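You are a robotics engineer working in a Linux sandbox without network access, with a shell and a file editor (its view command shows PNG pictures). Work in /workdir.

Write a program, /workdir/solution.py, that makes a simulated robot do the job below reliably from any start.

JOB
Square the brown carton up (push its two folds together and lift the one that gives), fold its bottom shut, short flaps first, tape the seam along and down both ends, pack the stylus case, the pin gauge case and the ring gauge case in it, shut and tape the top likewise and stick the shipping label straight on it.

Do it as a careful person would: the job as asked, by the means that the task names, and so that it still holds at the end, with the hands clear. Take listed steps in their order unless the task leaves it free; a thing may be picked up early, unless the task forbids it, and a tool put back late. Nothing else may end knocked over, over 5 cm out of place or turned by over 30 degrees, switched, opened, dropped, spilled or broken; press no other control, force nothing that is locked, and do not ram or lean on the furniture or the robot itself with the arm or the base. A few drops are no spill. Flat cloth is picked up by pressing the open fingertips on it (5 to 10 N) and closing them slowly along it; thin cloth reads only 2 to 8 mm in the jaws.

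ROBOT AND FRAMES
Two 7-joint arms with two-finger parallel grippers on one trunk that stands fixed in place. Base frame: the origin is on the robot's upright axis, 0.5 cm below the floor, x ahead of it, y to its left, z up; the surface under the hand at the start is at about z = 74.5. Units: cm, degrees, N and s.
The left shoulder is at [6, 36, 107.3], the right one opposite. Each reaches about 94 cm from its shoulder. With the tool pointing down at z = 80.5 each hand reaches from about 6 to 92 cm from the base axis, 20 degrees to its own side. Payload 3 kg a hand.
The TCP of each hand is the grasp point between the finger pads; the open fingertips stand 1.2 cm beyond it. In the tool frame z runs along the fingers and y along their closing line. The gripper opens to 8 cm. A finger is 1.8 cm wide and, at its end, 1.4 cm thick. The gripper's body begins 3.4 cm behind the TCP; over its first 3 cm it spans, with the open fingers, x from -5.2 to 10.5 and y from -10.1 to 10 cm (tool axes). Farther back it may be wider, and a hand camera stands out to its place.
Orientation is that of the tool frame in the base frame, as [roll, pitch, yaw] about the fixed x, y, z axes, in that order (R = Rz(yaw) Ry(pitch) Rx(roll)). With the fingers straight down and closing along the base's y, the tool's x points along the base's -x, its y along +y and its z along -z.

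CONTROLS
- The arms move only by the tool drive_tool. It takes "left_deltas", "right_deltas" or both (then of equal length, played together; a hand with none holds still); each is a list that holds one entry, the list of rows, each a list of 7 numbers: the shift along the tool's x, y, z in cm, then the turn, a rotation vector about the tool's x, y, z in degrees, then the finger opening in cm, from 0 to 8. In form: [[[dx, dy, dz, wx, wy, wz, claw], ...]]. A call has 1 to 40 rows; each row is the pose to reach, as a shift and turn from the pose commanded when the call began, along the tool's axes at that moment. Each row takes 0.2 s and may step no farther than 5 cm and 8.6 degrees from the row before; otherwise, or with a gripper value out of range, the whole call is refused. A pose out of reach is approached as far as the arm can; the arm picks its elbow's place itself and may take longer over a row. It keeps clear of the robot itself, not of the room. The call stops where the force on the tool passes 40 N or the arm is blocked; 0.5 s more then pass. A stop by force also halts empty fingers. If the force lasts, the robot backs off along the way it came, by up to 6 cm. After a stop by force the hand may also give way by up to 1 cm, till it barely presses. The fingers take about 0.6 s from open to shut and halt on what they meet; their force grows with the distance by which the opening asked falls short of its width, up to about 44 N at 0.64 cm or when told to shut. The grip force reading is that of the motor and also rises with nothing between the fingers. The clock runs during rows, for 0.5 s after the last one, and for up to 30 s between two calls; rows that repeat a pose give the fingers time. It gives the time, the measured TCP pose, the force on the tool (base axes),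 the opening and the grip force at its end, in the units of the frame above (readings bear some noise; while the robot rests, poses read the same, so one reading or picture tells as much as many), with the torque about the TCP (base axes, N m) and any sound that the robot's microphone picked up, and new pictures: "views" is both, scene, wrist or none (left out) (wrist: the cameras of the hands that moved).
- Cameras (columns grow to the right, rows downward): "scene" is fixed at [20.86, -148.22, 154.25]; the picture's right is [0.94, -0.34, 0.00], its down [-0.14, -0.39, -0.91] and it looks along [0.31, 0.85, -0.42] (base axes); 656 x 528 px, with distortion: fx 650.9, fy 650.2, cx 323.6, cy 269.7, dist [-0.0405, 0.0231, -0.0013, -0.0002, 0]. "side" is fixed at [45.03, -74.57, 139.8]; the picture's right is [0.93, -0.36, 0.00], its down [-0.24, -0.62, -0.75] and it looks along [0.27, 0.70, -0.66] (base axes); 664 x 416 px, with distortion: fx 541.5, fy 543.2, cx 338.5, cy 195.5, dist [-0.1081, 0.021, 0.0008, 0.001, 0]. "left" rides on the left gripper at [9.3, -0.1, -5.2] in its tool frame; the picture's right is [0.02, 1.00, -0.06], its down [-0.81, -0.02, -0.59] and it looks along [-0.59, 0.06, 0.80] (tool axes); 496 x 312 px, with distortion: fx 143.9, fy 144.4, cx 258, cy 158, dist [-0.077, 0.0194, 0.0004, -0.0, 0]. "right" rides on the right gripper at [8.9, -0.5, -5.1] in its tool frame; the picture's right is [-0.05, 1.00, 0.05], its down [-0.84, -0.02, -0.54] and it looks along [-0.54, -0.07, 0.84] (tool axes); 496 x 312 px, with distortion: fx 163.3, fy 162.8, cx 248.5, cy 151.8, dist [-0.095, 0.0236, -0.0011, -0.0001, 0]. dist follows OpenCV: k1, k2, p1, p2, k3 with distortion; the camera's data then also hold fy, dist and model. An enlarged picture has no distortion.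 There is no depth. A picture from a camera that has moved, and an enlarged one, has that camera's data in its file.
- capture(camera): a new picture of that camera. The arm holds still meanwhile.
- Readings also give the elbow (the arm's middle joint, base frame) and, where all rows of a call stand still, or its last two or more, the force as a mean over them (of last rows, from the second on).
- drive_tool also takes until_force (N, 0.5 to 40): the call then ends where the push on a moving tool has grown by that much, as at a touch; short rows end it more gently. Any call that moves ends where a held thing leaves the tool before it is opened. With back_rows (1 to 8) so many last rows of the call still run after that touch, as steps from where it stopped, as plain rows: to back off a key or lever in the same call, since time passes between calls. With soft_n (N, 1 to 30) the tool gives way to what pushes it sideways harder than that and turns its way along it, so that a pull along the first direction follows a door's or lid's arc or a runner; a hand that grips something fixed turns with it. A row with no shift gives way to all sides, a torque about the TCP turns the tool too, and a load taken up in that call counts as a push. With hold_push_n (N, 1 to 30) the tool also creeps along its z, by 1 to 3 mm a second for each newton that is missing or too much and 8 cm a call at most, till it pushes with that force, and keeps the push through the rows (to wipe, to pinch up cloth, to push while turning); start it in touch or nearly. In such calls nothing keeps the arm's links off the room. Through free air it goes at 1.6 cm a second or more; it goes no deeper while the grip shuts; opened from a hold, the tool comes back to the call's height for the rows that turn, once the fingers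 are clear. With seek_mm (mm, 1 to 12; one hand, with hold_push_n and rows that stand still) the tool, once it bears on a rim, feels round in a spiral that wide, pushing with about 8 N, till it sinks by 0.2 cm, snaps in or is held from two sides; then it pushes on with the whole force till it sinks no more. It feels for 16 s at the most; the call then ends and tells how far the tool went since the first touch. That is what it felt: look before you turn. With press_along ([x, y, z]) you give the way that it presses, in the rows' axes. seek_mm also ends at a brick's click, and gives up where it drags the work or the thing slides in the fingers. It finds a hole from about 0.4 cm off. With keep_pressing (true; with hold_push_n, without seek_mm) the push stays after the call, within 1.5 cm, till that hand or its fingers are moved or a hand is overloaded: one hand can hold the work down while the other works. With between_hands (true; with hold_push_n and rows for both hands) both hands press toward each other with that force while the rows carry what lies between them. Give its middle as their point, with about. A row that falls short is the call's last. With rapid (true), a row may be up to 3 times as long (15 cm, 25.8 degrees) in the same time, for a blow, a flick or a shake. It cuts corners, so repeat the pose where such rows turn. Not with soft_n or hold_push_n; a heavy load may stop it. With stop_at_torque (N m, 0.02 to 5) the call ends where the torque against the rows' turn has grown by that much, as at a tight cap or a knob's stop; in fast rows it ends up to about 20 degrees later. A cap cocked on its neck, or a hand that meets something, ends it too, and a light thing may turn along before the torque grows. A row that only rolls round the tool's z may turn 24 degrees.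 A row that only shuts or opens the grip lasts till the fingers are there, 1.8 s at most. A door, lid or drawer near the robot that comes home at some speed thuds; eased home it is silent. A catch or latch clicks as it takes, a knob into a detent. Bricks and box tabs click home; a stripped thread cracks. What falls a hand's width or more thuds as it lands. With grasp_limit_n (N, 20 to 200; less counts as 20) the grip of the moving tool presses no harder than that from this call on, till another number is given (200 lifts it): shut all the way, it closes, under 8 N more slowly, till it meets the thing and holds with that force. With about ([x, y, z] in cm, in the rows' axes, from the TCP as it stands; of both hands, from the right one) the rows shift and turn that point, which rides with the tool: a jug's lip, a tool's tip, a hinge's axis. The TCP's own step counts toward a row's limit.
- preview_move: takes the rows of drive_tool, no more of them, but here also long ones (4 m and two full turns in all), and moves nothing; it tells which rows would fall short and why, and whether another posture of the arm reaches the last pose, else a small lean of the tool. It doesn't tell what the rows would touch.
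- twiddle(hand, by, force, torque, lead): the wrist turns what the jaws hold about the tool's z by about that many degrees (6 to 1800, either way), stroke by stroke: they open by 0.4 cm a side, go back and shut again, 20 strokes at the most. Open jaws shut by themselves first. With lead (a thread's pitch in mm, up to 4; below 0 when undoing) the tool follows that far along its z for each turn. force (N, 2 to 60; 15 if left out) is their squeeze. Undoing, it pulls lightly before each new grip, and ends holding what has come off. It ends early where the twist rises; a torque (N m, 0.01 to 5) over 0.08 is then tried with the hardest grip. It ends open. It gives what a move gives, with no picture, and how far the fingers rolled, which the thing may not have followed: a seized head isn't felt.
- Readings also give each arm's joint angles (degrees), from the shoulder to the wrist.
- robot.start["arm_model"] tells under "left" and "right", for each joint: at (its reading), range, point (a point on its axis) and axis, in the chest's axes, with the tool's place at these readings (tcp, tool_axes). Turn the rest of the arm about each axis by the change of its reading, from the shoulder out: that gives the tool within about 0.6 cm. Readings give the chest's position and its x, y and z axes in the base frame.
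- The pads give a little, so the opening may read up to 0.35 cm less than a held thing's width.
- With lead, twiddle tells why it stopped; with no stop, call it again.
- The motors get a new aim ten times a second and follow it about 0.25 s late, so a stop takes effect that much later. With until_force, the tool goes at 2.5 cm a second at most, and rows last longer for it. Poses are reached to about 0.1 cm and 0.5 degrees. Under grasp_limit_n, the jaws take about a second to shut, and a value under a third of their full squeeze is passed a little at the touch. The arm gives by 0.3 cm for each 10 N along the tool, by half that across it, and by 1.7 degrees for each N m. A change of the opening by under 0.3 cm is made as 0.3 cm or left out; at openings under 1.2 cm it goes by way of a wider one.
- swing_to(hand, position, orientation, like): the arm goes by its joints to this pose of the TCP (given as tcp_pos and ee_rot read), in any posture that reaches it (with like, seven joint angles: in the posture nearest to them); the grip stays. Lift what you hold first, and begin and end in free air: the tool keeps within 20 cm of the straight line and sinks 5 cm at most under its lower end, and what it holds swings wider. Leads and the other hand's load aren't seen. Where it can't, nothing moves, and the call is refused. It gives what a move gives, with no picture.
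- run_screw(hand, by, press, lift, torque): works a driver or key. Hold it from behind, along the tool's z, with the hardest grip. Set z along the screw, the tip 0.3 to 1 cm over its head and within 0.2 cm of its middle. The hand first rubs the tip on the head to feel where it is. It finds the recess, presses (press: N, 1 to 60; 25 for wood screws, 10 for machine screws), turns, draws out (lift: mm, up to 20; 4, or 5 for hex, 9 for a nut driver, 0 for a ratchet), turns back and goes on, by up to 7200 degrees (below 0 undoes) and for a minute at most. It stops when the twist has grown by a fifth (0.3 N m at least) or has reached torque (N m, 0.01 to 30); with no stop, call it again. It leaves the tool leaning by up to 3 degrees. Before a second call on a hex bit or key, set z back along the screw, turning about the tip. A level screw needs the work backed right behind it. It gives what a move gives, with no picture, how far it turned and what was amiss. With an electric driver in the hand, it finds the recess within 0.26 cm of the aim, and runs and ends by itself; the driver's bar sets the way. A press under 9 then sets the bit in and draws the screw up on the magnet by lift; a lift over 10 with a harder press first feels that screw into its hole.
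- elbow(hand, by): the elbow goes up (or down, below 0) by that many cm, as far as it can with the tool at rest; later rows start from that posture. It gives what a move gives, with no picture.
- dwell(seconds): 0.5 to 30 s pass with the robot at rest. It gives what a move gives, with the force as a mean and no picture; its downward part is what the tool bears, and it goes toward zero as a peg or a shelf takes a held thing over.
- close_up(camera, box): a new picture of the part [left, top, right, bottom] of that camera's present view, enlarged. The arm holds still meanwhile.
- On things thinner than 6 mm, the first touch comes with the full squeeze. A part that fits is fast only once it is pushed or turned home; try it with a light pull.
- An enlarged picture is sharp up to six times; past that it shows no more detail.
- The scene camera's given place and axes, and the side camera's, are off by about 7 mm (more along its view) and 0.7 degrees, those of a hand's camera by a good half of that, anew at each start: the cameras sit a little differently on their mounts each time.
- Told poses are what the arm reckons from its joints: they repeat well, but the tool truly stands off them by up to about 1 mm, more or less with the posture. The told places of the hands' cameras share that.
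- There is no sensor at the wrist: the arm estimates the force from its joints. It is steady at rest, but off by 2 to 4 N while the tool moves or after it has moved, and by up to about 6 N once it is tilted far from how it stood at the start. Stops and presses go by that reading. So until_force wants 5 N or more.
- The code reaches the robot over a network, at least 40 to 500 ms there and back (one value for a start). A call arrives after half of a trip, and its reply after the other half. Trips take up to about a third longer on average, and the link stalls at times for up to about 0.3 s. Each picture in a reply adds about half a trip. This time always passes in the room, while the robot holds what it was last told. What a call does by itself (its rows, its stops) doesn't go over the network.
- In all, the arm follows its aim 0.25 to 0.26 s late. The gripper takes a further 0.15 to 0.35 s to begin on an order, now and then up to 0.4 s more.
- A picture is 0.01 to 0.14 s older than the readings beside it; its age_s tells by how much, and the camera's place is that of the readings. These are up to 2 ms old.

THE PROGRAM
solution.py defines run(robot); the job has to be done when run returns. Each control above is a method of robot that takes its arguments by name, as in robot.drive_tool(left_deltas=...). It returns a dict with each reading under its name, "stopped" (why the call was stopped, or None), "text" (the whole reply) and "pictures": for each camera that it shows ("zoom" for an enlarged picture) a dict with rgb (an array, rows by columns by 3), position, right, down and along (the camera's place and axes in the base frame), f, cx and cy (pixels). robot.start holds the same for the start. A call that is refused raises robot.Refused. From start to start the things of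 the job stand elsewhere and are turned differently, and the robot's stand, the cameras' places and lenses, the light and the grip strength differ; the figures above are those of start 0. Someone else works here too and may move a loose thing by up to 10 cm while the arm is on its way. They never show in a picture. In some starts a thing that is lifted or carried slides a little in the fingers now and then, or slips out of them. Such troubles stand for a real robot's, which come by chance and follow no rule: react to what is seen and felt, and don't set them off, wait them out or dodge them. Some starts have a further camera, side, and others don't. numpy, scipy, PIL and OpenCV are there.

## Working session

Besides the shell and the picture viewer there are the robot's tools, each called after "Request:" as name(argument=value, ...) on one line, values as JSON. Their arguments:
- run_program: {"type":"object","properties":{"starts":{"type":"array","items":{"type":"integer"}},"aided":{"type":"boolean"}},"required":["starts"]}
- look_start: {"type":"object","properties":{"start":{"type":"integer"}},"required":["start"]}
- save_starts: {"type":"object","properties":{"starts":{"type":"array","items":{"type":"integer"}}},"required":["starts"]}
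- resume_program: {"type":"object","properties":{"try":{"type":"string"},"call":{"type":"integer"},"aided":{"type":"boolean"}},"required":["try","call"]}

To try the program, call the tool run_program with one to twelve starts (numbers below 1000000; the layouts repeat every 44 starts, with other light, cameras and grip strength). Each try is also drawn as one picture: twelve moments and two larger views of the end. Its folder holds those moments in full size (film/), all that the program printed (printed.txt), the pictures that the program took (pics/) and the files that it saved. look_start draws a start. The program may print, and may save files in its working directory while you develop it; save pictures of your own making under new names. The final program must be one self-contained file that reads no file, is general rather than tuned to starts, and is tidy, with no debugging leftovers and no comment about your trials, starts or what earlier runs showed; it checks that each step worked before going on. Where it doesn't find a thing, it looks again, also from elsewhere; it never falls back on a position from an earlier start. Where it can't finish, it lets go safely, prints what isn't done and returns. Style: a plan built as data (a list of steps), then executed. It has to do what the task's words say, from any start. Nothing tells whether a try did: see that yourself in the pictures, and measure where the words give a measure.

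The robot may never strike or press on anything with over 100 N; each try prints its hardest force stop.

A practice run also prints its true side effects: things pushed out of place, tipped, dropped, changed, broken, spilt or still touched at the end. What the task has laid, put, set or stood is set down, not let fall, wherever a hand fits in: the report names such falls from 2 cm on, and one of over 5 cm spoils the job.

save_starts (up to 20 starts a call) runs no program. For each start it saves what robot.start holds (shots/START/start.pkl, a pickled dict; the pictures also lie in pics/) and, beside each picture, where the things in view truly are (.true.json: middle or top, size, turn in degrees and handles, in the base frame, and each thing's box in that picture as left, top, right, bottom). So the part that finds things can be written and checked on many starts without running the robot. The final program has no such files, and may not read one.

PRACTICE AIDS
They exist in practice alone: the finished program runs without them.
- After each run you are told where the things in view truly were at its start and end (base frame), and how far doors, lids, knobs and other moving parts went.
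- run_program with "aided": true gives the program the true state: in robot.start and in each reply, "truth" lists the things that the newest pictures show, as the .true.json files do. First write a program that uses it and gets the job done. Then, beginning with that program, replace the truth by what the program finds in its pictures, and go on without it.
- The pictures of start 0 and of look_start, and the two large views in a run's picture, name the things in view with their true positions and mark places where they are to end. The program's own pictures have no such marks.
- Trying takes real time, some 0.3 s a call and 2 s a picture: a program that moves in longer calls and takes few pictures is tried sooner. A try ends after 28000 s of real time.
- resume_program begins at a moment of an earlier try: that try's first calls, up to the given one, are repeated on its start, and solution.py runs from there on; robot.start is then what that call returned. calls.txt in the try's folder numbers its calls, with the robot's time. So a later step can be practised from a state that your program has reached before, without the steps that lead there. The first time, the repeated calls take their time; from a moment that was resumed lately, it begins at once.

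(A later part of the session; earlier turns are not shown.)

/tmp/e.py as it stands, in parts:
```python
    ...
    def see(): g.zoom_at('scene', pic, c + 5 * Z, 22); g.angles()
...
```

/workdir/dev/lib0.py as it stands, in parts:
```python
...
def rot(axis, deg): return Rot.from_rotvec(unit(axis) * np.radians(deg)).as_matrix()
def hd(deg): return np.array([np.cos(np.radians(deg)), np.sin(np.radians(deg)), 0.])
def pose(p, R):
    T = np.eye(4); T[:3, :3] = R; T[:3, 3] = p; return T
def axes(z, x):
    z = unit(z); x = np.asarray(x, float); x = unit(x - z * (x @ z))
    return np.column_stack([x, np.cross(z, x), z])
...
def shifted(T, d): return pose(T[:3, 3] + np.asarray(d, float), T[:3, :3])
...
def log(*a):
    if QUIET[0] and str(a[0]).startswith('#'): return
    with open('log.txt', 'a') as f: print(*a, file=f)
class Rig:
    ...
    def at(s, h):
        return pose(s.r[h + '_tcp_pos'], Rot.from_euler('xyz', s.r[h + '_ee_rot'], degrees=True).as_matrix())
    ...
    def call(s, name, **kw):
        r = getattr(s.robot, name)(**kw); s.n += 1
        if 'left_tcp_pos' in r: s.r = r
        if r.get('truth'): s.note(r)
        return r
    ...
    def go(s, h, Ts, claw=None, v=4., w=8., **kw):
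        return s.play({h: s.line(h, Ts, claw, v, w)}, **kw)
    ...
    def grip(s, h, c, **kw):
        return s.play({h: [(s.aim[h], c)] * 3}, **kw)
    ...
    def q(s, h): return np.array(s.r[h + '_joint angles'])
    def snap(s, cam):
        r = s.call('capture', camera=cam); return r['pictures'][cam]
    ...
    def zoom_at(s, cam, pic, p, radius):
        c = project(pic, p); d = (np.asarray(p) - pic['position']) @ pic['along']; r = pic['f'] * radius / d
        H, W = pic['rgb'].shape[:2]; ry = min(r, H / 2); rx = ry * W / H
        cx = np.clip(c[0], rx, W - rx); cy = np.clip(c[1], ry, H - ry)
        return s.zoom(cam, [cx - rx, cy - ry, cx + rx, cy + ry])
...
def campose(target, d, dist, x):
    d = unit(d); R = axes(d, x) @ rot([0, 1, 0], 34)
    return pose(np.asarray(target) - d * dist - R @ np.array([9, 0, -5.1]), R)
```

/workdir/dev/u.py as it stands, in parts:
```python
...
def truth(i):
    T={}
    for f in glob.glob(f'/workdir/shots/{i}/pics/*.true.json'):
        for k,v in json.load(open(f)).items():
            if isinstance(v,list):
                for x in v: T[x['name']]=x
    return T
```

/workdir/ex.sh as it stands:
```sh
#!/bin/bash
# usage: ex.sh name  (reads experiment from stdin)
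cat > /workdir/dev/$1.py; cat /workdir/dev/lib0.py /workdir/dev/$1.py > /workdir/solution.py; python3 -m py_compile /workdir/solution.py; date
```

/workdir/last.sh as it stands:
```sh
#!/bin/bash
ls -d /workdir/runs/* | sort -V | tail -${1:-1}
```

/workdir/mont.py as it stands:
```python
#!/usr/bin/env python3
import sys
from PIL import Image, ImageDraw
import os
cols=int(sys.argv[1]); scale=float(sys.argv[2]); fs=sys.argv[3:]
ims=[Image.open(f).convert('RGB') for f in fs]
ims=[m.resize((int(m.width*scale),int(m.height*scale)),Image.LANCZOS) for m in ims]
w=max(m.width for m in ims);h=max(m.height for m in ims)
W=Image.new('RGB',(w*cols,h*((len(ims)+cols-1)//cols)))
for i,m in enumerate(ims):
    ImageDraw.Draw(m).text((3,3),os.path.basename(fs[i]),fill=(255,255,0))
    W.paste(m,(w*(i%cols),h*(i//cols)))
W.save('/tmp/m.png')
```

View /tmp/m.png

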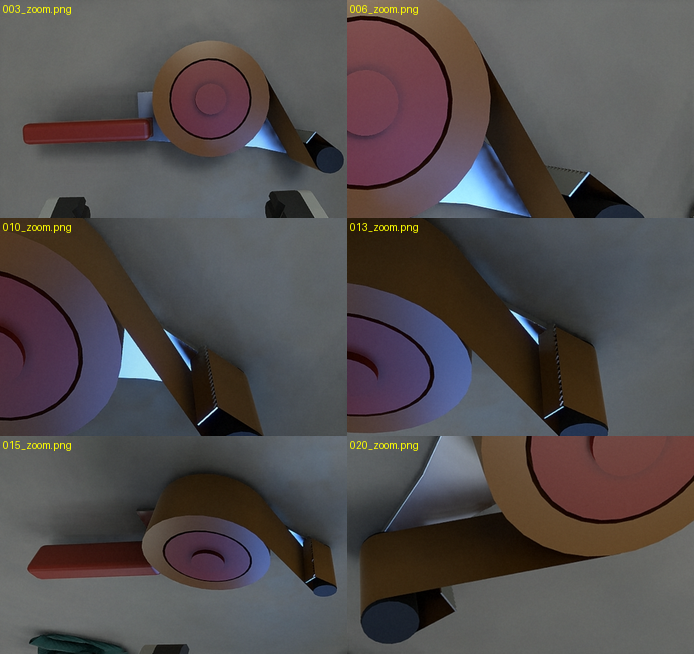

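```bash
cd /workdir && python3 - <<'E'
import sys; sys.path.insert(0,'dev')
from u import *
for k,v in truth(1).items():
    if 'flap' not in k and 'wall' not in k: print(v)
E
./ex.sh g1 <<'E'
X=np.array([1.,0,0]);Y=np.array([0,1.,0])
def run(robot):
    g = Rig(robot)
    t = g.truth['red tape gun']
    u = hd(t['yaw']); v = np.cross(Z, u); G = pose(t['handles'][0], np.column_stack([u, v, Z]))
    GT = pose([5, 0, -.3], axes(-Z, -X))
    T = G @ GT
    g.go('right', [shifted(T, 10 * Z)], claw=5); g.go('right', T, v=2)
    r = g.call('dwell', seconds=.5); log(r['right_contact_force'], r['right_wrist_torque'])
    g.grip('right', 0)
    g.go('right', shifted(T, 12 * Z), v=2)
    r = g.call('dwell', seconds=1); log(r['right_contact_force'], r['right_wrist_torque'], r['right_gripper_force'])
    g.snap('side'); log(g.fresh.get('red tape gun'))
    def P(p, phi):
        R = rot(Y, phi) @ np.column_stack([-Z, X, -Y])
        return pose(p - R @ [23.4, -3.6, 0], R) @ GT
    c = np.array(g.truth['brown carton']['centre']); log(c)
    g.go('right', P(np.array([55, -25, 85.]), 0))
    g.go('left', campose([50, -25, 78], [0, -1, -.5], 38, Z))
    g.snap('left'); g.snap('side'); log(g.fresh.get('red tape gun'), g.q('right'), g.q('left'))
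E
```

```text
{'name': 'stylus case', 'centre': [55.9, 24.4, 75.4], 'size': [11.6, 3.4, 2.8], 'yaw': 127.0, 'tilt': 0, 'foot_top_z': [74.0, 76.8], 'box': [140, 90, 194, 143]}
{'name': 'brown carton inside', 'top': [61.3, 3.8, 80.9], 'size': [18.2, 11.9], 'yaw': -160.0}
{'name': 'pin gauge case', 'centre': [79.9, 12.8, 75.6], 'size': [9.0, 4.8, 3.2], 'yaw': 36.0, 'tilt': 0, 'foot_top_z': [74.0, 77.2], 'box': [127, 186, 169, 219]}
{'name': 'ring gauge case', 'centre': [67.4, 29.4, 75.7], 'size': [5.7, 5.7, 3.4], 'yaw': -129.0, 'tilt': 0, 'foot_top_z': [74.0, 77.4], 'box': [181, 146, 216, 181]}
{'name': 'shipping label', 'centre': [76.0, 38.6, 81.5], 'size': [7.6, 11.4, 0.0], 'yaw': -48.0, 'tilt': 0, 'foot_top_z': [81.5, 81.6], 'box': [213, 184, 269, 222]}
{'name': 'label feeder', 'centre': [77.9, 40.3, 77.8], 'size': [12.0, 11.8, 7.5], 'yaw': -48.0, 'tilt': 0, 'foot_top_z': [74.0, 81.5], 'box': [216, 167, 282, 229]}
{'name': 'red tape gun', 'centre': [75.2, -26.1, 76.9], 'size': [30.7, 12.5, 5.8], 'yaw': 39.0, 'tilt': 0, 'foot_top_z': [74.0, 79.8], 'handles': [[69.0, -33.3, 76.9]], 'box': [-37, 184, 63, 254]}
{'name': 'yellow lead plug', 'centre': [48.3, 62.8, 74.7], 'size': [1.6, 1.4, 5.5], 'yaw': 134.0, 'tilt': 90, 'foot_top_z': [74.0, 75.4], 'box': [347, 59, 364, 85]}
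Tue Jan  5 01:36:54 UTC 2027
```

Request:
run_program(starts=[1], aided=true)

```text
start 1: the program crashed; ended at 12 s after 7 calls; force stops 0; side effects: parcel gun is still touched; picture: runs/017_start1/film.png
truly, at the start (base frame, cm): stylus case middle [55.9, 24.4, 75.4], turned 127.0 degrees; brown carton inside top [61.3, 3.8, 80.9], turned -160.0 degrees; pin gauge case middle [79.9, 12.8, 75.6], turned 36.0 degrees; ring gauge case middle [67.4, 29.4, 75.7], turned -129.0 degrees; shipping label middle [76.0, 38.6, 81.5], turned -48.0 degrees; brown carton left top flap middle [68.2, -5.7, 74.8], turned to 0.0 degrees (shut 90.0, open 0.0); brown carton front top flap middle [65.3, -7.2, 74.2], turned to 0.0 degrees (shut 90.0, open 0.0); brown carton back top flap middle [53.1, -11.7, 75.0], turned to 0.0 degrees (shut 90.0, open 0.0); label feeder middle [77.9, 40.3, 77.8], turned -48.0 degrees; brown carton left wall middle [65.6, 1.3, 74.8], turned to 2.0 degrees (shut 90.0, open 0.0); brown carton right top flap middle [50.0, -12.4, 74.4], turned to -0.0 degrees (shut 90.0, open 0.0); brown carton back wall middle [50.4, -4.3, 75.0], turned to 178.0 degrees (shut 90.0, open 0.0); red tape gun middle [75.2, -26.1, 76.9], turned 39.0 degrees; brown carton right wall middle [47.4, -5.4, 74.4], turned to 2.0 degrees (shut 90.0, open 0.0); yellow lead plug middle [48.3, 62.8, 74.7], turned 134.0 degrees; brown carton left bottom flap middle [63.0, 8.3, 74.8], turned to 0.0 degrees (shut 90.0, open 0.0)
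truly, at the end (base frame, cm): stylus case middle [55.9, 24.4, 75.4], turned 127.0 degrees; brown carton inside top [61.3, 3.8, 80.9], turned -160.0 degrees; pin gauge case middle [79.9, 12.8, 75.6], turned 36.0 degrees; ring gauge case middle [67.4, 29.4, 75.7], turned -129.0 degrees; shipping label middle [76.0, 38.6, 81.5], turned -48.0 degrees; red tape gun middle [75.2, -26.1, 87.5], turned 39.0 degrees; brown carton front top flap middle [65.3, -7.2, 74.2], turned to 0.0 degrees (shut 90.0, open 0.0); brown carton left top flap middle [68.2, -5.7, 74.8], turned to 0.0 degrees (shut 90.0, open 0.0); brown carton back top flap middle [53.1, -11.7, 75.0], turned to 0.0 degrees (shut 90.0, open 0.0); label feeder middle [77.9, 40.3, 77.8], turned -48.0 degrees; brown carton right top flap middle [50.0, -12.4, 74.4], turned to -0.0 degrees (shut 90.0, open 0.0); brown carton left wall middle [65.6, 1.3, 74.8], turned to 2.0 degrees (shut 90.0, open 0.0); yellow lead plug middle [48.3, 62.8, 74.7], turned 134.0 degrees; brown carton back wall middle [50.4, -4.3, 75.0], turned to 178.0 degrees (shut 90.0, open 0.0); brown carton right wall middle [47.4, -5.4, 74.4], turned to 2.0 degrees (shut 90.0, open 0.0); brown carton left bottom flap middle [63.0, 8.3, 74.8], turned to 0.0 degrees (shut 90.0, open 0.0)
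truly, parts that move: brown carton left top flap turns from 90 (shut) to 0 (open) degrees: 0 at the start, 0 to 0 on the way, 0 at the end; brown carton front top flap turns from 90 (shut) to 0 (open) degrees: 0 at the start, 0 to 0 on the way, 0 at the end; brown carton back top flap turns from 90 (shut) to 0 (open) degrees: 0 at the start, 0 to 0 on the way, 0 at the end; brown carton left wall turns from 90 (shut) to 0 (open) degrees: 2 at the start, 2 to 2 on the way, 2 at the end; brown carton right top flap turns from 90 (shut) to 0 (open) degrees: -0 at the start, -0 to -0 on the way, -0 at the end; brown carton back wall turns from 90 (shut) to 0 (open) degrees: 178 at the start, 178 to 178 on the way, 178 at the end; brown carton right wall turns from 90 (shut) to 0 (open) degrees: 2 at the start, 2 to 2 on the way, 2 at the end; brown carton left bottom flap turns from 90 (shut) to 0 (open) degrees: 0 at the start, 0 to 0 on the way, 0 at the end
Traceback (most recent call last):
  File "solution.py", line 132, in run
    c = np.array(g.truth['brown carton']['centre']); log(c)
                 ~~~~~~~^^^^^^^^^^^^^^^^
KeyError: 'brown carton'
```

```bash
cd /workdir && cat runs/017_start1/log.txt; cat runs/017_start1/calls.txt; ls runs/017_start1/pics runs/017_start1/film; ./mont.py 2 1 runs/017_start1/pics/00[0-9]_side.png
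```

```text
#1 t=2.4 r:[ 72.91 -30.21  86.56] e=0.07,0.2 F=[1.  0.5 0.1] g=5.0 
#2 t=4.2 r:[ 72.95 -30.15  76.62] e=0.07,0.1 F=[1.7 0.5 1.5] g=5.0 
[2.0, 0.2, 1.4] [0.01, 0.07, -0.06]
#4 t=7.3 r:[ 72.91 -30.15  76.6 ] e=0.02,0.1 F=[2.1 0.3 1. ] g=2.2 
#5 t=9.3 r:[ 72.85 -30.18  88.53] e=0.08,0.7 F=[ 1.2 -0.3 -3.7] g=2.2 
[1.7, -1.2, -2.9] [-0.11, 0.29, -0.22] 23.2
{'name': 'red tape gun', 'centre': [75.2, -26.1, 87.5], 'size': [30.7, 12.5, 5.8], 'yaw': 39.0, 'tilt': 17, 'foot_top_z': [80.3, 94.8], 'handles': [[69.3, -33.1, 90.3]]}
1 2.4 s drive_tool
2 4.2 s drive_tool
3 5.5 s dwell
4 7.3 s drive_tool
5 9.3 s drive_tool
6 11.1 s dwell
7 11.3 s capture
runs/017_start1/film:
00_0s.png
01_0s.png
02_5s.png
03_5s.png
04_5s.png
05_5s.png
06_11s.png
07_11s.png
08_11s.png
09_11s.png
10_12s.png
11_12s.png

runs/017_start1/pics:
000_left.json
000_left.png
000_right.json
000_right.png
000_scene.json
000_scene.png
000_side.json
000_side.png
009_side.json
009_side.png
```

View /tmp/m.png

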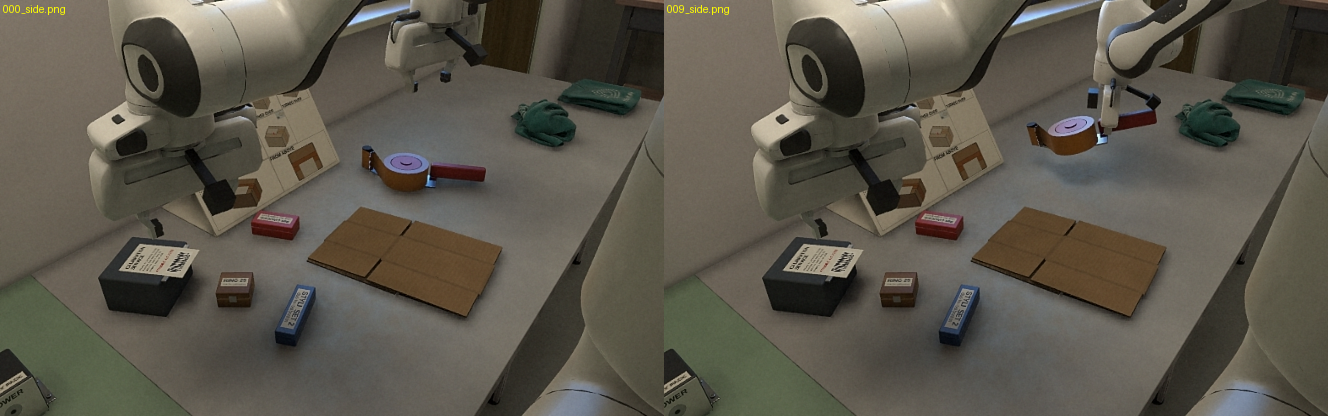

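```bash
cd /workdir && ./ex.sh g1 <<'E'
X=np.array([1.,0,0]);Y=np.array([0,1.,0])
def run(robot):
    g = Rig(robot)
    pic = g.snap('side'); log(g.fresh.get('red tape gun'))
    g.zoom_at('side', pic, g.at('right')[:3,3], 10)
    g.snap('right')
    GT = pose([5, 0, -.3], axes(-Z, -X) @ rot(Y, -17))
    def P(p, phi):
        R = rot(Y, phi) @ np.column_stack([-Z, X, -Y])
        return pose(p - R @ [23.4, -3.6, 0], R) @ GT
    g.go('right', [shifted(g.aim['right'], [-8,0,12]), P(np.array([55, -30, 82.]), 0)])
    g.go('left', campose([52, -30, 88], [0, -1, -.3], 40, Z))
    g.snap('left'); g.snap('side'); log(g.fresh.get('red tape gun'), g.q('right'), g.q('left'))
    g.grip('left', 0); log(g.r['left_gripper_force'], g.r['right_gripper_force'])
E
```

```text
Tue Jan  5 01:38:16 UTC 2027
```

Request:
resume_program(try="017_start1", call=7, aided=true)

```text
start 1: the program ran to its end; ended at 25 s after 8 calls; force stops 0; side effects: parcel gun is still touched; picture: runs/018_start1/film.png
truly, at the start (base frame, cm): stylus case middle [55.9, 24.4, 75.4], turned 127.0 degrees; brown carton inside top [61.3, 3.8, 80.9], turned -160.0 degrees; pin gauge case middle [79.9, 12.8, 75.6], turned 36.0 degrees; ring gauge case middle [67.4, 29.4, 75.7], turned -129.0 degrees; shipping label middle [76.0, 38.6, 81.5], turned -48.0 degrees; brown carton left top flap middle [68.2, -5.7, 74.8], turned to 0.0 degrees (shut 90.0, open 0.0); brown carton front top flap middle [65.3, -7.2, 74.2], turned to 0.0 degrees (shut 90.0, open 0.0); brown carton back top flap middle [53.1, -11.7, 75.0], turned to 0.0 degrees (shut 90.0, open 0.0); label feeder middle [77.9, 40.3, 77.8], turned -48.0 degrees; brown carton left wall middle [65.6, 1.3, 74.8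], turned to 2.0 degrees (shut 90.0, open 0.0); brown carton right top flap middle [50.0, -12.4, 74.4], turned to -0.0 degrees (shut 90.0, open 0.0); brown carton back wall middle [50.4, -4.3, 75.0], turned to 178.0 degrees (shut 90.0, open 0.0); red tape gun middle [75.2, -26.1, 76.9], turned 39.0 degrees; brown carton right wall middle [47.4, -5.4, 74.4], turned to 2.0 degrees (shut 90.0, open 0.0); yellow lead plug middle [48.3, 62.8, 74.7], turned 134.0 degrees; brown carton left bottom flap middle [63.0, 8.3, 74.8], turned to 0.0 degrees (shut 90.0, open 0.0)
truly, at the end (base frame, cm): stylus case middle [55.9, 24.4, 75.4], turned 127.0 degrees; brown carton inside top [61.3, 3.8, 80.9], turned -160.0 degrees; pin gauge case middle [79.9, 12.8, 75.6], turned 36.0 degrees; ring gauge case middle [67.4, 29.4, 75.7], turned -129.0 degrees; shipping label middle [76.0, 38.6, 81.5], turned -48.0 degrees; red tape gun middle [60.4, -30.0, 95.9], turned -13.0 degrees; brown carton back bottom flap middle [47.7, 3.0, 75.0], turned to 0.0 degrees (shut 90.0, open 0.0); brown carton back wall middle [50.4, -4.3, 75.0], turned to 178.0 degrees (shut 90.0, open 0.0); brown carton right bottom flap middle [44.8, 1.6, 74.4], turned to -0.0 degrees (shut 90.0, open 0.0); brown carton right wall middle [47.4, -5.4, 74.4], turned to 2.0 degrees (shut 90.0, open 0.0); brown carton front bottom flap middle [59.9, 7.5, 74.2], turned to 0.0 degrees (shut 90.0, open 0.0); brown carton back top flap middle [53.1, -11.7, 75.0], turned to 0.0 degrees (shut 90.0, open 0.0); brown carton left bottom flap middle [63.0, 8.3, 74.8], turned to 0.0 degrees (shut 90.0, open 0.0); brown carton left wall middle [65.6, 1.3, 74.8], turned to 2.0 degrees (shut 90.0, open 0.0); brown carton right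 top flap middle [50.0, -12.4, 74.4], turned to -0.0 degrees (shut 90.0, open 0.0); brown carton front top flap middle [65.3, -7.2, 74.2], turned to 0.0 degrees (shut 90.0, open 0.0)
truly, parts that move: brown carton left top flap turns from 90 (shut) to 0 (open) degrees: 0 at the start, 0 to 0 on the way, 0 at the end; brown carton front top flap turns from 90 (shut) to 0 (open) degrees: 0 at the start, 0 to 0 on the way, 0 at the end; brown carton back top flap turns from 90 (shut) to 0 (open) degrees: 0 at the start, 0 to 0 on the way, 0 at the end; brown carton left wall turns from 90 (shut) to 0 (open) degrees: 2 at the start, 2 to 2 on the way, 2 at the end; brown carton right top flap turns from 90 (shut) to 0 (open) degrees: -0 at the start, -0 to -0 on the way, -0 at the end; brown carton back wall turns from 90 (shut) to 0 (open) degrees: 178 at the start, 178 to 178 on the way, 178 at the end; brown carton right wall turns from 90 (shut) to 0 (open) degrees: 2 at the start, 2 to 2 on the way, 2 at the end; brown carton left bottom flap turns from 90 (shut) to 0 (open) degrees: 0 at the start, 0 to 0 on the way, 0 at the end
```

```bash
cd /workdir && cat > see.sh <<'E'
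#!/bin/bash
# see.sh cols scale [glob]
D=$(/workdir/last.sh); echo $D; cat $D/log.txt; F=$(ls $D/pics/${3:-*}.png | grep -v '/000_'); [ -n "$F" ] && /workdir/mont.py $1 $2 $F; tail -1 $D/calls.txt
E
chmod +x see.sh; ./see.sh 3 .8
```

```text
/workdir/runs/018_start1
{'name': 'red tape gun', 'centre': [75.2, -26.1, 87.5], 'size': [30.7, 12.5, 5.8], 'yaw': 39.0, 'tilt': 17, 'foot_top_z': [80.3, 94.8], 'handles': [[69.3, -33.1, 90.3]]}
#4 t=18.0 r:[ 58.59 -29.76 100.33] e=0.09,0.4 F=[-0.9  0.8 -1.4] g=2.2 
#5 t=22.2 l:[52.02  0.78 92.45] e=0.04,0.1 F=[-2.2  1.6 -0.2] g=8.0 
{'name': 'red tape gun', 'centre': [60.4, -30.0, 95.9], 'size': [30.7, 12.5, 5.8], 'yaw': -13.0, 'tilt': 90, 'foot_top_z': [80.6, 111.3], 'handles': [[58.6, -30.0, 105.3]]} [-13.2  15.4  -0.8 122.4  68.7  86.8  40.5] [ -3.2  38.2  20.1 124.9 103.3  91.2  15.5]
#8 t=25.3 l:[52.03  0.8  92.41] e=0.05,0.2 F=[-2.1  1.4 -0.4] g=0.0 
18.3 22.8
15 25.3 s drive_tool
```

View /tmp/m.png

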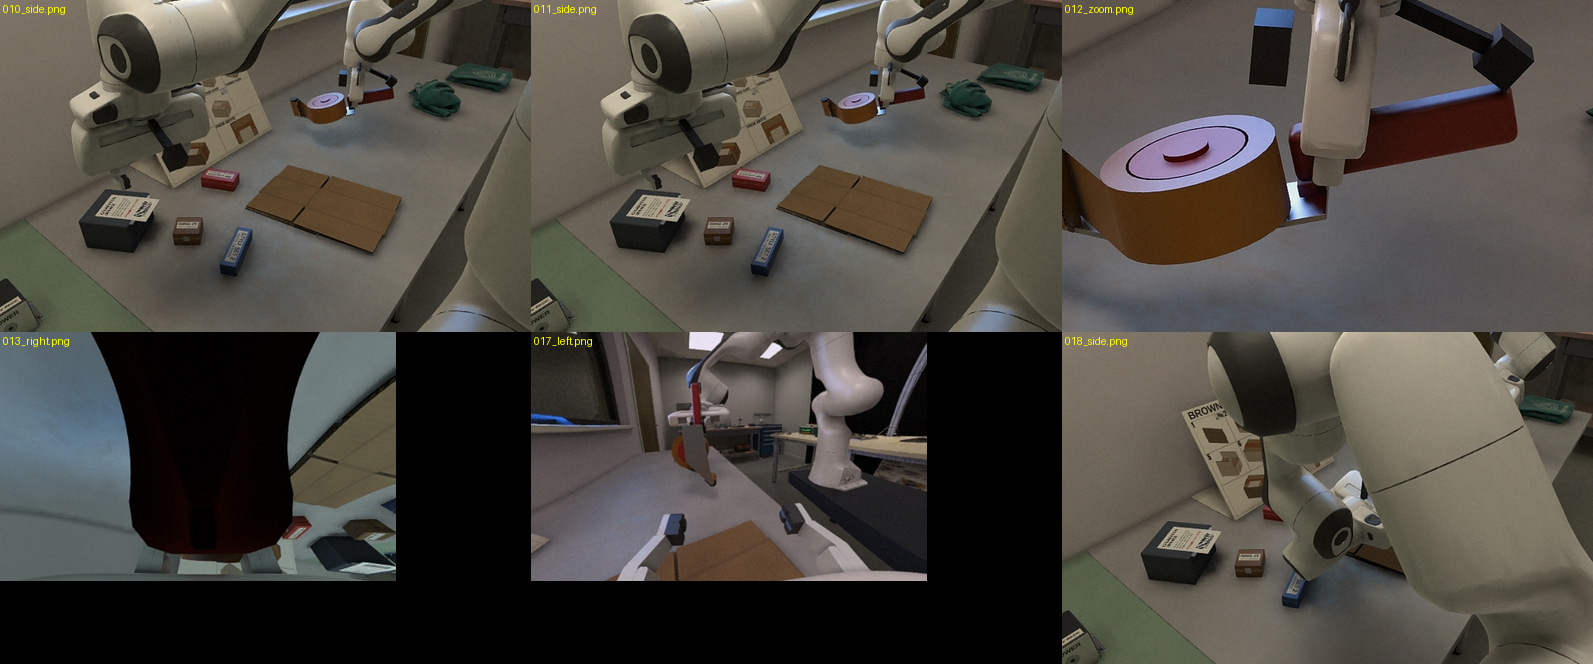

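```bash
cd /workdir && ./ex.sh g1 <<'E'
X=np.array([1.,0,0]);Y=np.array([0,1.,0])
def run(robot):
    g = Rig(robot)
    GT = pose([5, 0, -.3], axes(-Z, -X) @ rot(Y, -17))
    def P(x, h, phi):
        R = rot(Y, phi) @ np.column_stack([-Z, X, -Y])
        return pose(np.array([x, -30, 75.25 + h]) - R @ [23.4, -3.6, 0], R) @ GT
    g.go('left', campose([57, -30, 80], [0, -1, -.35], 38, Z), claw=8)
    pic = g.snap('left')
    def see(x): g.zoom_at('left', pic, [x, -30, 78], 7); log('   T', g.r['right_wrist_torque'], g.fresh.get('red tape gun'))
    g.go('right', P(64, 1.5, 10)); see(64)
    g.go('right', P(64, -.3, 10), v=.3); see(64)
    g.go('right', P(60, -.3, 10), v=.5); see(62)
    g.go('right', P(54, -.3, 10), v=.5); see(58)
    g.go('right', P(52, 2, 10), v=.5); see(56)
    g.go('right', P(52, 2, 30), v=.5, w=3); see(56)
    g.go('right', P(52, 5, 50), v=.5, w=3); see(56)
    g.go('right', P(50, 8, 50), v=.5, w=3); see(56)
E
```

```text
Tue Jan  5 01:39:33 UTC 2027
```

Request:
resume_program(try="018_start1", call=15, aided=true)

```text
start 1: the program crashed; ended at 27 s after 2 calls; force stops 0; side effects: parcel gun is still touched; parcel styli is still touched; picture: runs/019_start1/film.png
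truly, at the start (base frame, cm): stylus case middle [55.9, 24.4, 75.4], turned 127.0 degrees; brown carton inside top [61.3, 3.8, 80.9], turned -160.0 degrees; pin gauge case middle [79.9, 12.8, 75.6], turned 36.0 degrees; ring gauge case middle [67.4, 29.4, 75.7], turned -129.0 degrees; shipping label middle [76.0, 38.6, 81.5], turned -48.0 degrees; brown carton left top flap middle [68.2, -5.7, 74.8], turned to 0.0 degrees (shut 90.0, open 0.0); brown carton front top flap middle [65.3, -7.2, 74.2], turned to 0.0 degrees (shut 90.0, open 0.0); brown carton back top flap middle [53.1, -11.7, 75.0], turned to 0.0 degrees (shut 90.0, open 0.0); label feeder middle [77.9, 40.3, 77.8], turned -48.0 degrees; brown carton left wall middle [65.6, 1.3, 74.8], turned to 2.0 degrees (shut 90.0, open 0.0); brown carton right top flap middle [50.0, -12.4, 74.4], turned to -0.0 degrees (shut 90.0, open 0.0); brown carton back wall middle [50.4, -4.3, 75.0], turned to 178.0 degrees (shut 90.0, open 0.0); red tape gun middle [75.2, -26.1, 76.9], turned 39.0 degrees; brown carton right wall middle [47.4, -5.4, 74.4], turned to 2.0 degrees (shut 90.0, open 0.0); yellow lead plug middle [48.3, 62.8, 74.7], turned 134.0 degrees; brown carton left bottom flap middle [63.0, 8.3, 74.8], turned to 0.0 degrees (shut 90.0, open 0.0)
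truly, at the end (base frame, cm): stylus case middle [56.7, 24.2, 75.4], turned 127.0 degrees; brown carton inside top [61.3, 3.8, 80.9], turned -160.0 degrees; pin gauge case middle [79.9, 12.8, 75.6], turned 36.0 degrees; ring gauge case middle [67.4, 29.4, 75.7], turned -129.0 degrees; shipping label middle [76.0, 38.6, 81.5], turned -48.0 degrees; red tape gun middle [60.4, -30.1, 95.9], turned -11.0 degrees; brown carton back wall middle [50.4, -4.3, 75.0], turned to 178.0 degrees (shut 90.0, open 0.0); brown carton back bottom flap middle [47.7, 3.0, 75.0], turned to 0.0 degrees (shut 90.0, open 0.0); brown carton left wall middle [65.6, 1.3, 74.8], turned to 2.0 degrees (shut 90.0, open 0.0); brown carton right wall middle [47.4, -5.4, 74.4], turned to 2.0 degrees (shut 90.0, open 0.0); brown carton front bottom flap middle [59.9, 7.5, 74.2], turned to 0.0 degrees (shut 90.0, open 0.0); brown carton back top flap middle [53.1, -11.7, 75.0], turned to 0.0 degrees (shut 90.0, open 0.0); brown carton left bottom flap middle [63.0, 8.3, 74.8], turned to 0.0 degrees (shut 90.0, open 0.0); brown carton right bottom flap middle [44.8, 1.6, 74.4], turned to -0.0 degrees (shut 90.0, open 0.0); brown carton front top flap middle [65.3, -7.2, 74.2], turned to 0.0 degrees (shut 90.0, open 0.0); brown carton left top flap middle [68.2, -5.7, 74.8], turned to 0.0 degrees (shut 90.0, open 0.0)
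truly, parts that move: brown carton left top flap turns from 90 (shut) to 0 (open) degrees: 0 at the start, 0 to 0 on the way, 0 at the end; brown carton front top flap turns from 90 (shut) to 0 (open) degrees: 0 at the start, 0 to 0 on the way, 0 at the end; brown carton back top flap turns from 90 (shut) to 0 (open) degrees: 0 at the start, 0 to 0 on the way, 0 at the end; brown carton left wall turns from 90 (shut) to 0 (open) degrees: 2 at the start, 2 to 2 on the way, 2 at the end; brown carton right top flap turns from 90 (shut) to 0 (open) degrees: -0 at the start, -0 to -0 on the way, -0 at the end; brown carton back wall turns from 90 (shut) to 0 (open) degrees: 178 at the start, 178 to 178 on the way, 178 at the end; brown carton right wall turns from 90 (shut) to 0 (open) degrees: 2 at the start, 2 to 2 on the way, 2 at the end; brown carton left bottom flap turns from 90 (shut) to 0 (open) degrees: 0 at the start, 0 to 0 on the way, 0 at the end
Traceback (most recent call last):
  File "solution.py", line 123, in run
    g.go('left', campose([57, -30, 80], [0, -1, -.35], 38, Z), claw=8)
    ~~~~^^^^^^^^^^^^^^^^^^^^^^^^^^^^^^^^^^^^^^^^^^^^^^^^^^^^^^^^^^^^^^
  File "solution.py", line 84, in go
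    return s.play({h: s.line(h, Ts, claw, v, w)}, **kw)
           ~~~~~~^^^^^^^^^^^^^^^^^^^^^^^^^^^^^^^^^^^^^^
  File "solution.py", line 73, in play
    s.snap('scene'); raise RuntimeError(r['stopped'])
                     ^^^^^^^^^^^^^^^^^^^^^^^^^^^^^^^^
RuntimeError: stopped in row 3 (left hand): the arm was blocked (hand on something outside); the commanded pose is now the measured one
```

```bash
cd /workdir && ./see.sh 3 1 '*zoom'
```

```text
/workdir/runs/019_start1
#1 t=26.8 l:[55.88 -0.88 87.6 ] e=2.74,1.4 F=[-2.7  1.6 -1.2] g=8.0 the left wrist leant on something, up to 27 N | stopped in row 3 (left hand): the arm was blocked (hand on something outside); the commanded pose is now the mea
17 27.1 s capturels: cannot access '/workdir/runs/019_start1/pics/*zoom.png': No such file or directory
```

View /tmp/m.png

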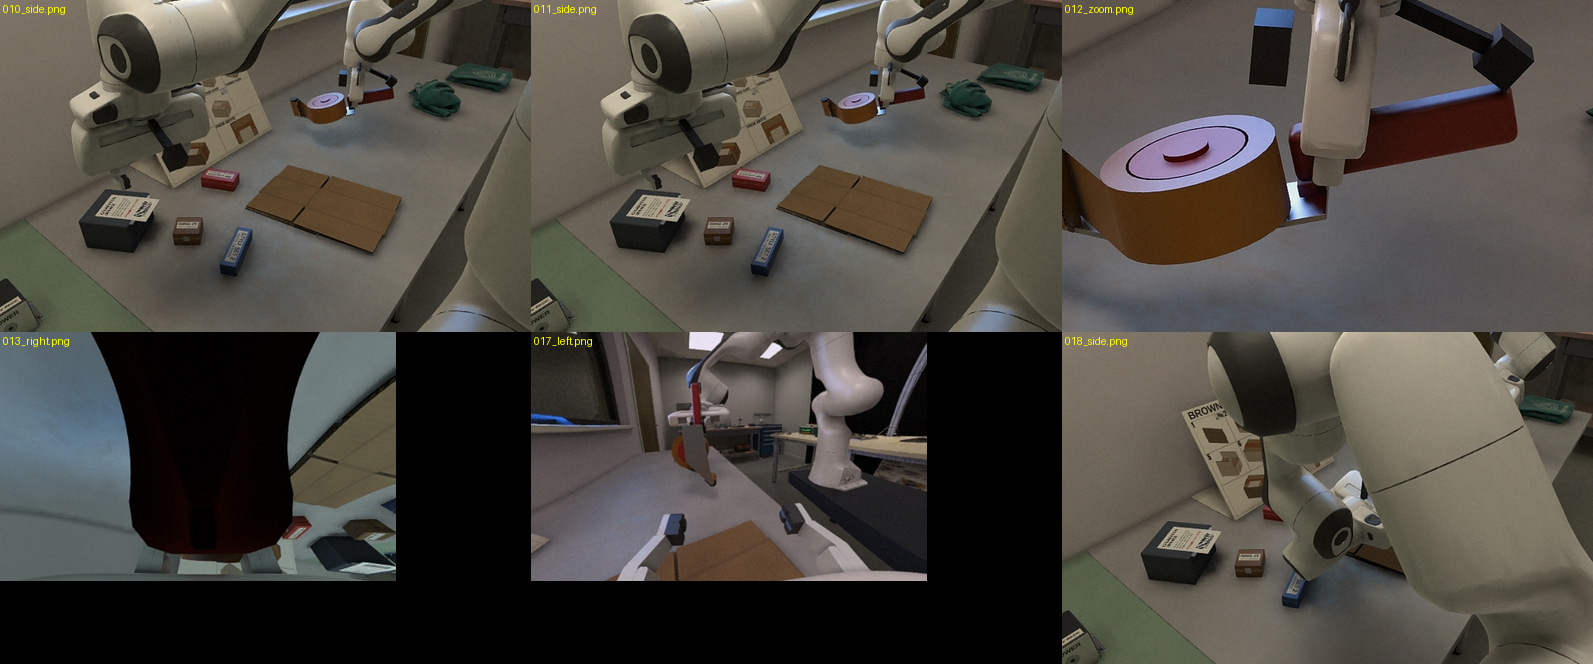

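```bash
cd /workdir && sed -i "s/    g.go('left', campose.*/    g.grip('left', 8)/" dev/g1.py && cp dev/g1.py /tmp/x.py && ./ex.sh g1 < /tmp/x.py
```

```text
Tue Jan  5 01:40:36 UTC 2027
```

Request:
resume_program(try="018_start1", call=15, aided=true)

```text
start 1: the program ran to its end; ended at 52 s after 18 calls; force stops 0; side effects: parcel gun is still touched; picture: runs/020_start1/film.png
truly, at the start (base frame, cm): stylus case middle [55.9, 24.4, 75.4], turned 127.0 degrees; brown carton inside top [61.3, 3.8, 80.9], turned -160.0 degrees; pin gauge case middle [79.9, 12.8, 75.6], turned 36.0 degrees; ring gauge case middle [67.4, 29.4, 75.7], turned -129.0 degrees; shipping label middle [76.0, 38.6, 81.5], turned -48.0 degrees; brown carton left top flap middle [68.2, -5.7, 74.8], turned to 0.0 degrees (shut 90.0, open 0.0); brown carton front top flap middle [65.3, -7.2, 74.2], turned to 0.0 degrees (shut 90.0, open 0.0); brown carton back top flap middle [53.1, -11.7, 75.0], turned to 0.0 degrees (shut 90.0, open 0.0); label feeder middle [77.9, 40.3, 77.8], turned -48.0 degrees; brown carton left wall middle [65.6, 1.3, 74.8], turned to 2.0 degrees (shut 90.0, open 0.0); brown carton right top flap middle [50.0, -12.4, 74.4], turned to -0.0 degrees (shut 90.0, open 0.0); brown carton back wall middle [50.4, -4.3, 75.0], turned to 178.0 degrees (shut 90.0, open 0.0); red tape gun middle [75.2, -26.1, 76.9], turned 39.0 degrees; brown carton right wall middle [47.4, -5.4, 74.4], turned to 2.0 degrees (shut 90.0, open 0.0); yellow lead plug middle [48.3, 62.8, 74.7], turned 134.0 degrees; brown carton left bottom flap middle [63.0, 8.3, 74.8], turned to 0.0 degrees (shut 90.0, open 0.0)
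truly, at the end (base frame, cm): stylus case middle [55.9, 24.4, 75.4], turned 127.0 degrees; brown carton inside top [61.3, 3.8, 80.9], turned -160.0 degrees; pin gauge case middle [79.9, 12.8, 75.6], turned 36.0 degrees; ring gauge case middle [67.4, 29.4, 75.7], turned -129.0 degrees; shipping label middle [76.0, 38.6, 81.5], turned -48.0 degrees; red tape gun middle [64.2, -30.0, 88.2], turned -179.0 degrees; brown carton back bottom flap middle [47.7, 3.0, 75.0], turned to 0.0 degrees (shut 90.0, open 0.0); brown carton back wall middle [50.4, -4.3, 75.0], turned to 178.0 degrees (shut 90.0, open 0.0); brown carton right bottom flap middle [44.8, 1.6, 74.4], turned to -0.0 degrees (shut 90.0, open 0.0); brown carton right wall middle [47.4, -5.4, 74.4], turned to 2.0 degrees (shut 90.0, open 0.0); brown carton front bottom flap middle [59.9, 7.5, 74.2], turned to 0.0 degrees (shut 90.0, open 0.0); brown carton back top flap middle [53.1, -11.7, 75.0], turned to 0.0 degrees (shut 90.0, open 0.0); brown carton left bottom flap middle [63.0, 8.3, 74.8], turned to 0.0 degrees (shut 90.0, open 0.0); brown carton left wall middle [65.6, 1.3, 74.8], turned to 2.0 degrees (shut 90.0, open 0.0); brown carton right top flap middle [50.0, -12.4, 74.4], turned to -0.0 degrees (shut 90.0, open 0.0); brown carton front top flap middle [65.3, -7.2, 74.2], turned to 0.0 degrees (shut 90.0, open 0.0)
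truly, parts that move: brown carton left top flap turns from 90 (shut) to 0 (open) degrees: 0 at the start, 0 to 0 on the way, 0 at the end; brown carton front top flap turns from 90 (shut) to 0 (open) degrees: 0 at the start, 0 to 0 on the way, 0 at the end; brown carton back top flap turns from 90 (shut) to 0 (open) degrees: 0 at the start, 0 to 0 on the way, 0 at the end; brown carton left wall turns from 90 (shut) to 0 (open) degrees: 2 at the start, 2 to 2 on the way, 2 at the end; brown carton right top flap turns from 90 (shut) to 0 (open) degrees: -0 at the start, -0 to -0 on the way, -0 at the end; brown carton back wall turns from 90 (shut) to 0 (open) degrees: 178 at the start, 178 to 178 on the way, 178 at the end; brown carton right wall turns from 90 (shut) to 0 (open) degrees: 2 at the start, 2 to 2 on the way, 2 at the end; brown carton left bottom flap turns from 90 (shut) to 0 (open) degrees: 0 at the start, 0 to 0 on the way, 0 at the end
```

```bash
cd /workdir && ./see.sh 3 1 '*zoom'
```

```text
/workdir/runs/020_start1
#1 t=27.3 l:[52.04  0.8  92.4 ] e=0.02,0.1 F=[-2.1  1.3 -0.4] g=8.0 
#3 t=29.4 r:[ 70.8  -29.66  94.33] e=0.11,0.4 F=[-1.7  0.2 -1.6] g=2.2 
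   T [-0.27, 0.13, -0.13] {'name': 'red tape gun', 'centre': [71.7, -30.0, 89.6], 'size': [30.7, 12.5, 5.8], 'yaw': -178.0, 'tilt': 90, 'foot_top_z': [73.4, 105.8], 'handles': [[71.6, -29.9, 99.1]]}
#5 t=31.9 r:[ 70.79 -29.73  92.83] e=0.39,0.7 F=[0.5 0.7 5.8] g=2.2 
   T [0.08, 0.47, 0.04] {'name': 'red tape gun', 'centre': [71.7, -30.0, 88.2], 'size': [30.7, 12.5, 5.8], 'yaw': -179.0, 'tilt': 90, 'foot_top_z': [71.9, 104.4], 'handles': [[71.8, -30.0, 97.7]]}
#7 t=34.7 r:[ 66.82 -29.67  92.77] e=0.34,0.6 F=[-1.4 -0.5  7.1] g=2.21 
   T [-0.11, 0.32, -0.29] {'name': 'red tape gun', 'centre': [67.7, -30.0, 88.1], 'size': [30.7, 12.5, 5.8], 'yaw': -180.0, 'tilt': 90, 'foot_top_z': [71.9, 104.4], 'handles': [[67.8, -30.0, 97.6]]}
#9 t=38.5 r:[ 60.79 -29.69  92.73] e=0.29,0.8 F=[2.4 1.1 5.2] g=2.21 
   T [0.07, 0.43, -0.03] {'name': 'red tape gun', 'centre': [61.7, -30.0, 88.1], 'size': [30.7, 12.5, 5.8], 'yaw': -180.0, 'tilt': 90, 'foot_top_z': [71.8, 104.4], 'handles': [[61.8, -30.0, 97.6]]}
#11 t=41.2 r:[ 58.73 -29.69  94.74] e=0.02,0.3 F=[ 1.5  0.5 -3.4] g=2.2 
   T [-0.05, 0.08, 0.05] {'name': 'red tape gun', 'centre': [59.7, -30.0, 90.1], 'size': [30.7, 12.5, 5.8], 'yaw': -178.0, 'tilt': 90, 'foot_top_z': [73.9, 106.3], 'handles': [[59.6, -29.9, 99.6]]}
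#13 t=45.2 r:[ 64.41 -29.71  91.45] e=0.11,0.2 F=[-1.1  0.  -1.8] g=2.2 
   T [-0.15, -0.05, -0.04] {'name': 'red tape gun', 'centre': [63.7, -30.0, 86.7], 'size': [30.7, 12.5, 5.8], 'yaw': -179.0, 'tilt': 90, 'foot_top_z': [70.3, 103.1], 'handles': [[66.9, -30.0, 95.7]]}
#15 t=48.5 r:[ 68.42 -29.71  89.32] e=0.01,0.3 F=[-0.3  1.8 -1.4] g=2.2 
   T [-0.27, -0.18, 0.08] {'name': 'red tape gun', 'centre': [66.2, -30.0, 85.1], 'size': [30.7, 12.5, 5.8], 'yaw': -179.0, 'tilt': 90, 'foot_top_z': [70.5, 99.8], 'handles': [[72.2, -30.0, 92.5]]}
#17 t=51.3 r:[ 66.46 -29.71  92.39] e=0.09,0.3 F=[-0.4  0.3 -3.9] g=2.2 
   T [0.03, -0.17, 0.1] {'name': 'red tape gun', 'centre': [64.2, -30.0, 88.2], 'size': [30.7, 12.5, 5.8], 'yaw': -179.0, 'tilt': 89, 'foot_top_z': [73.6, 102.9], 'handles': [[70.3, -30.0, 95.5]]}
33 51.6 s close_up
```

View /tmp/m.png

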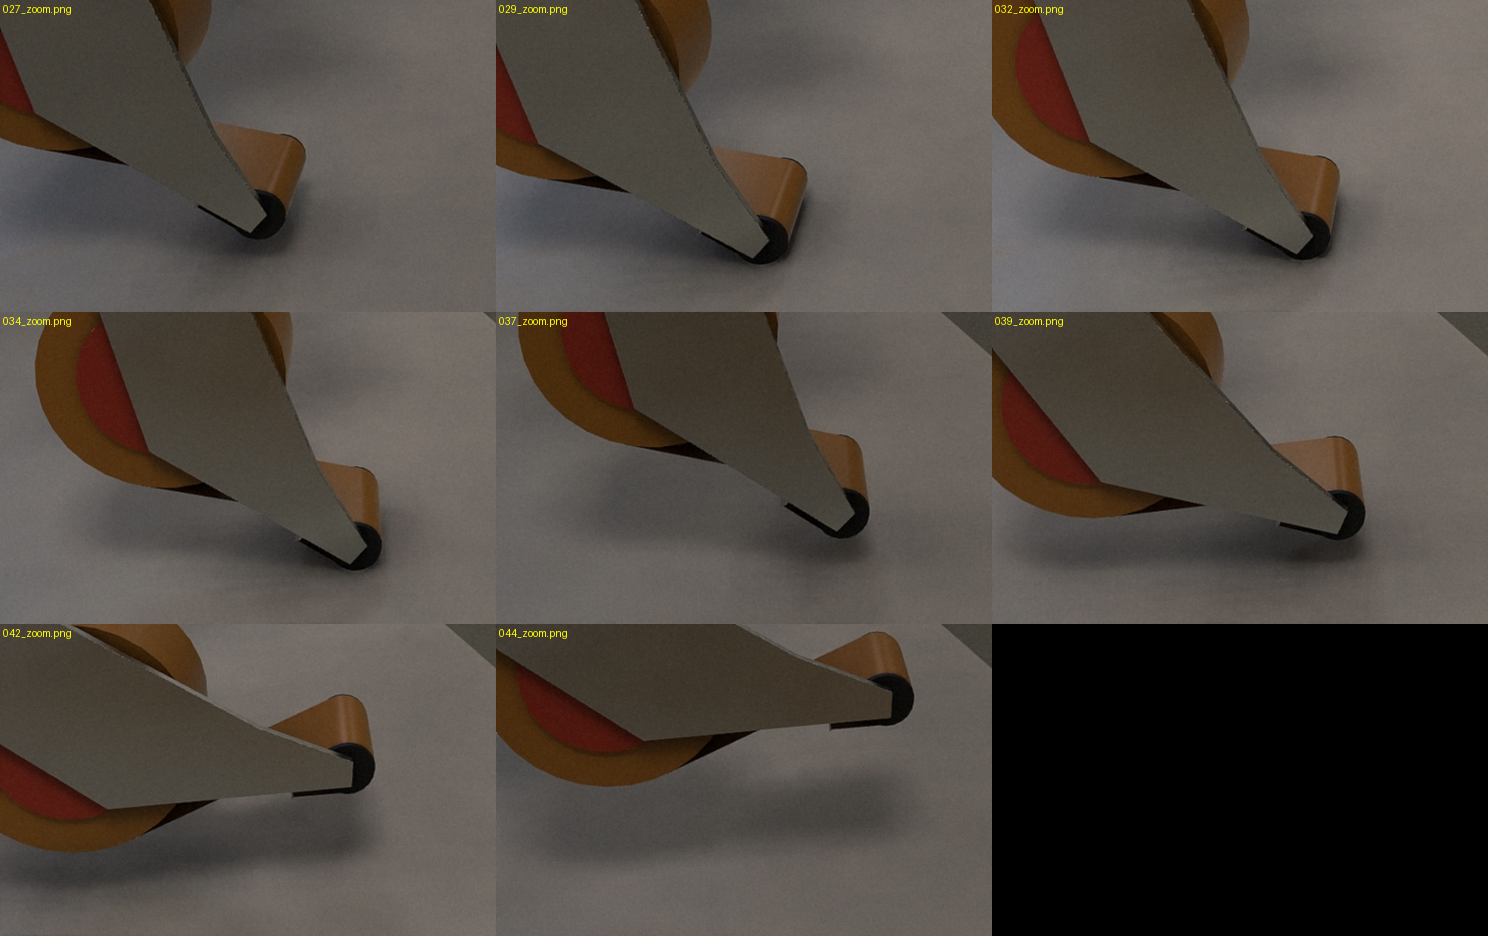

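```bash
cd /workdir && ./ex.sh g1 <<'E'
X=np.array([1.,0,0]);Y=np.array([0,1.,0])
def run(robot):
    g = Rig(robot)
    GT = pose([5, 0, -.3], axes(-Z, -X) @ rot(Y, -17))
    def P(x, h, phi):
        R = rot(Y, phi) @ np.column_stack([-Z, X, -Y])
        return pose(np.array([x, -3, 76.35 + h]) - R @ [23.4, -3.6, 0], R) @ GT
    g.go('left', [shifted(g.aim['left'], 8*Z), campose([52, -3, 78], [0, -1, -.8], 36, Z)], claw=8)
    g.go('right', P(66, 4, 0))
    pic = g.snap('left')
    def see(x): g.zoom_at('left', pic, [x, -3, 78], 8); log('   T', g.r['right_wrist_torque'], g.fresh['brown carton back wall']['centre'])
    g.go('right', P(66, -.3, -10), v=.4); see(66)
    g.go('right', P(62, -.3, -10), v=.5); see(64)
    g.go('right', P(52, -.2, -10), v=.5); see(58)
    g.go('right', P(50, 2, -10), v=.5); see(54)
    g.go('right', P(50, 2, 30), v=.5, w=3); see(54)
    g.go('right', P(50, 5, 50), v=.5, w=3); see(54)
E
```

```text
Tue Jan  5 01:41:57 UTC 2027
```

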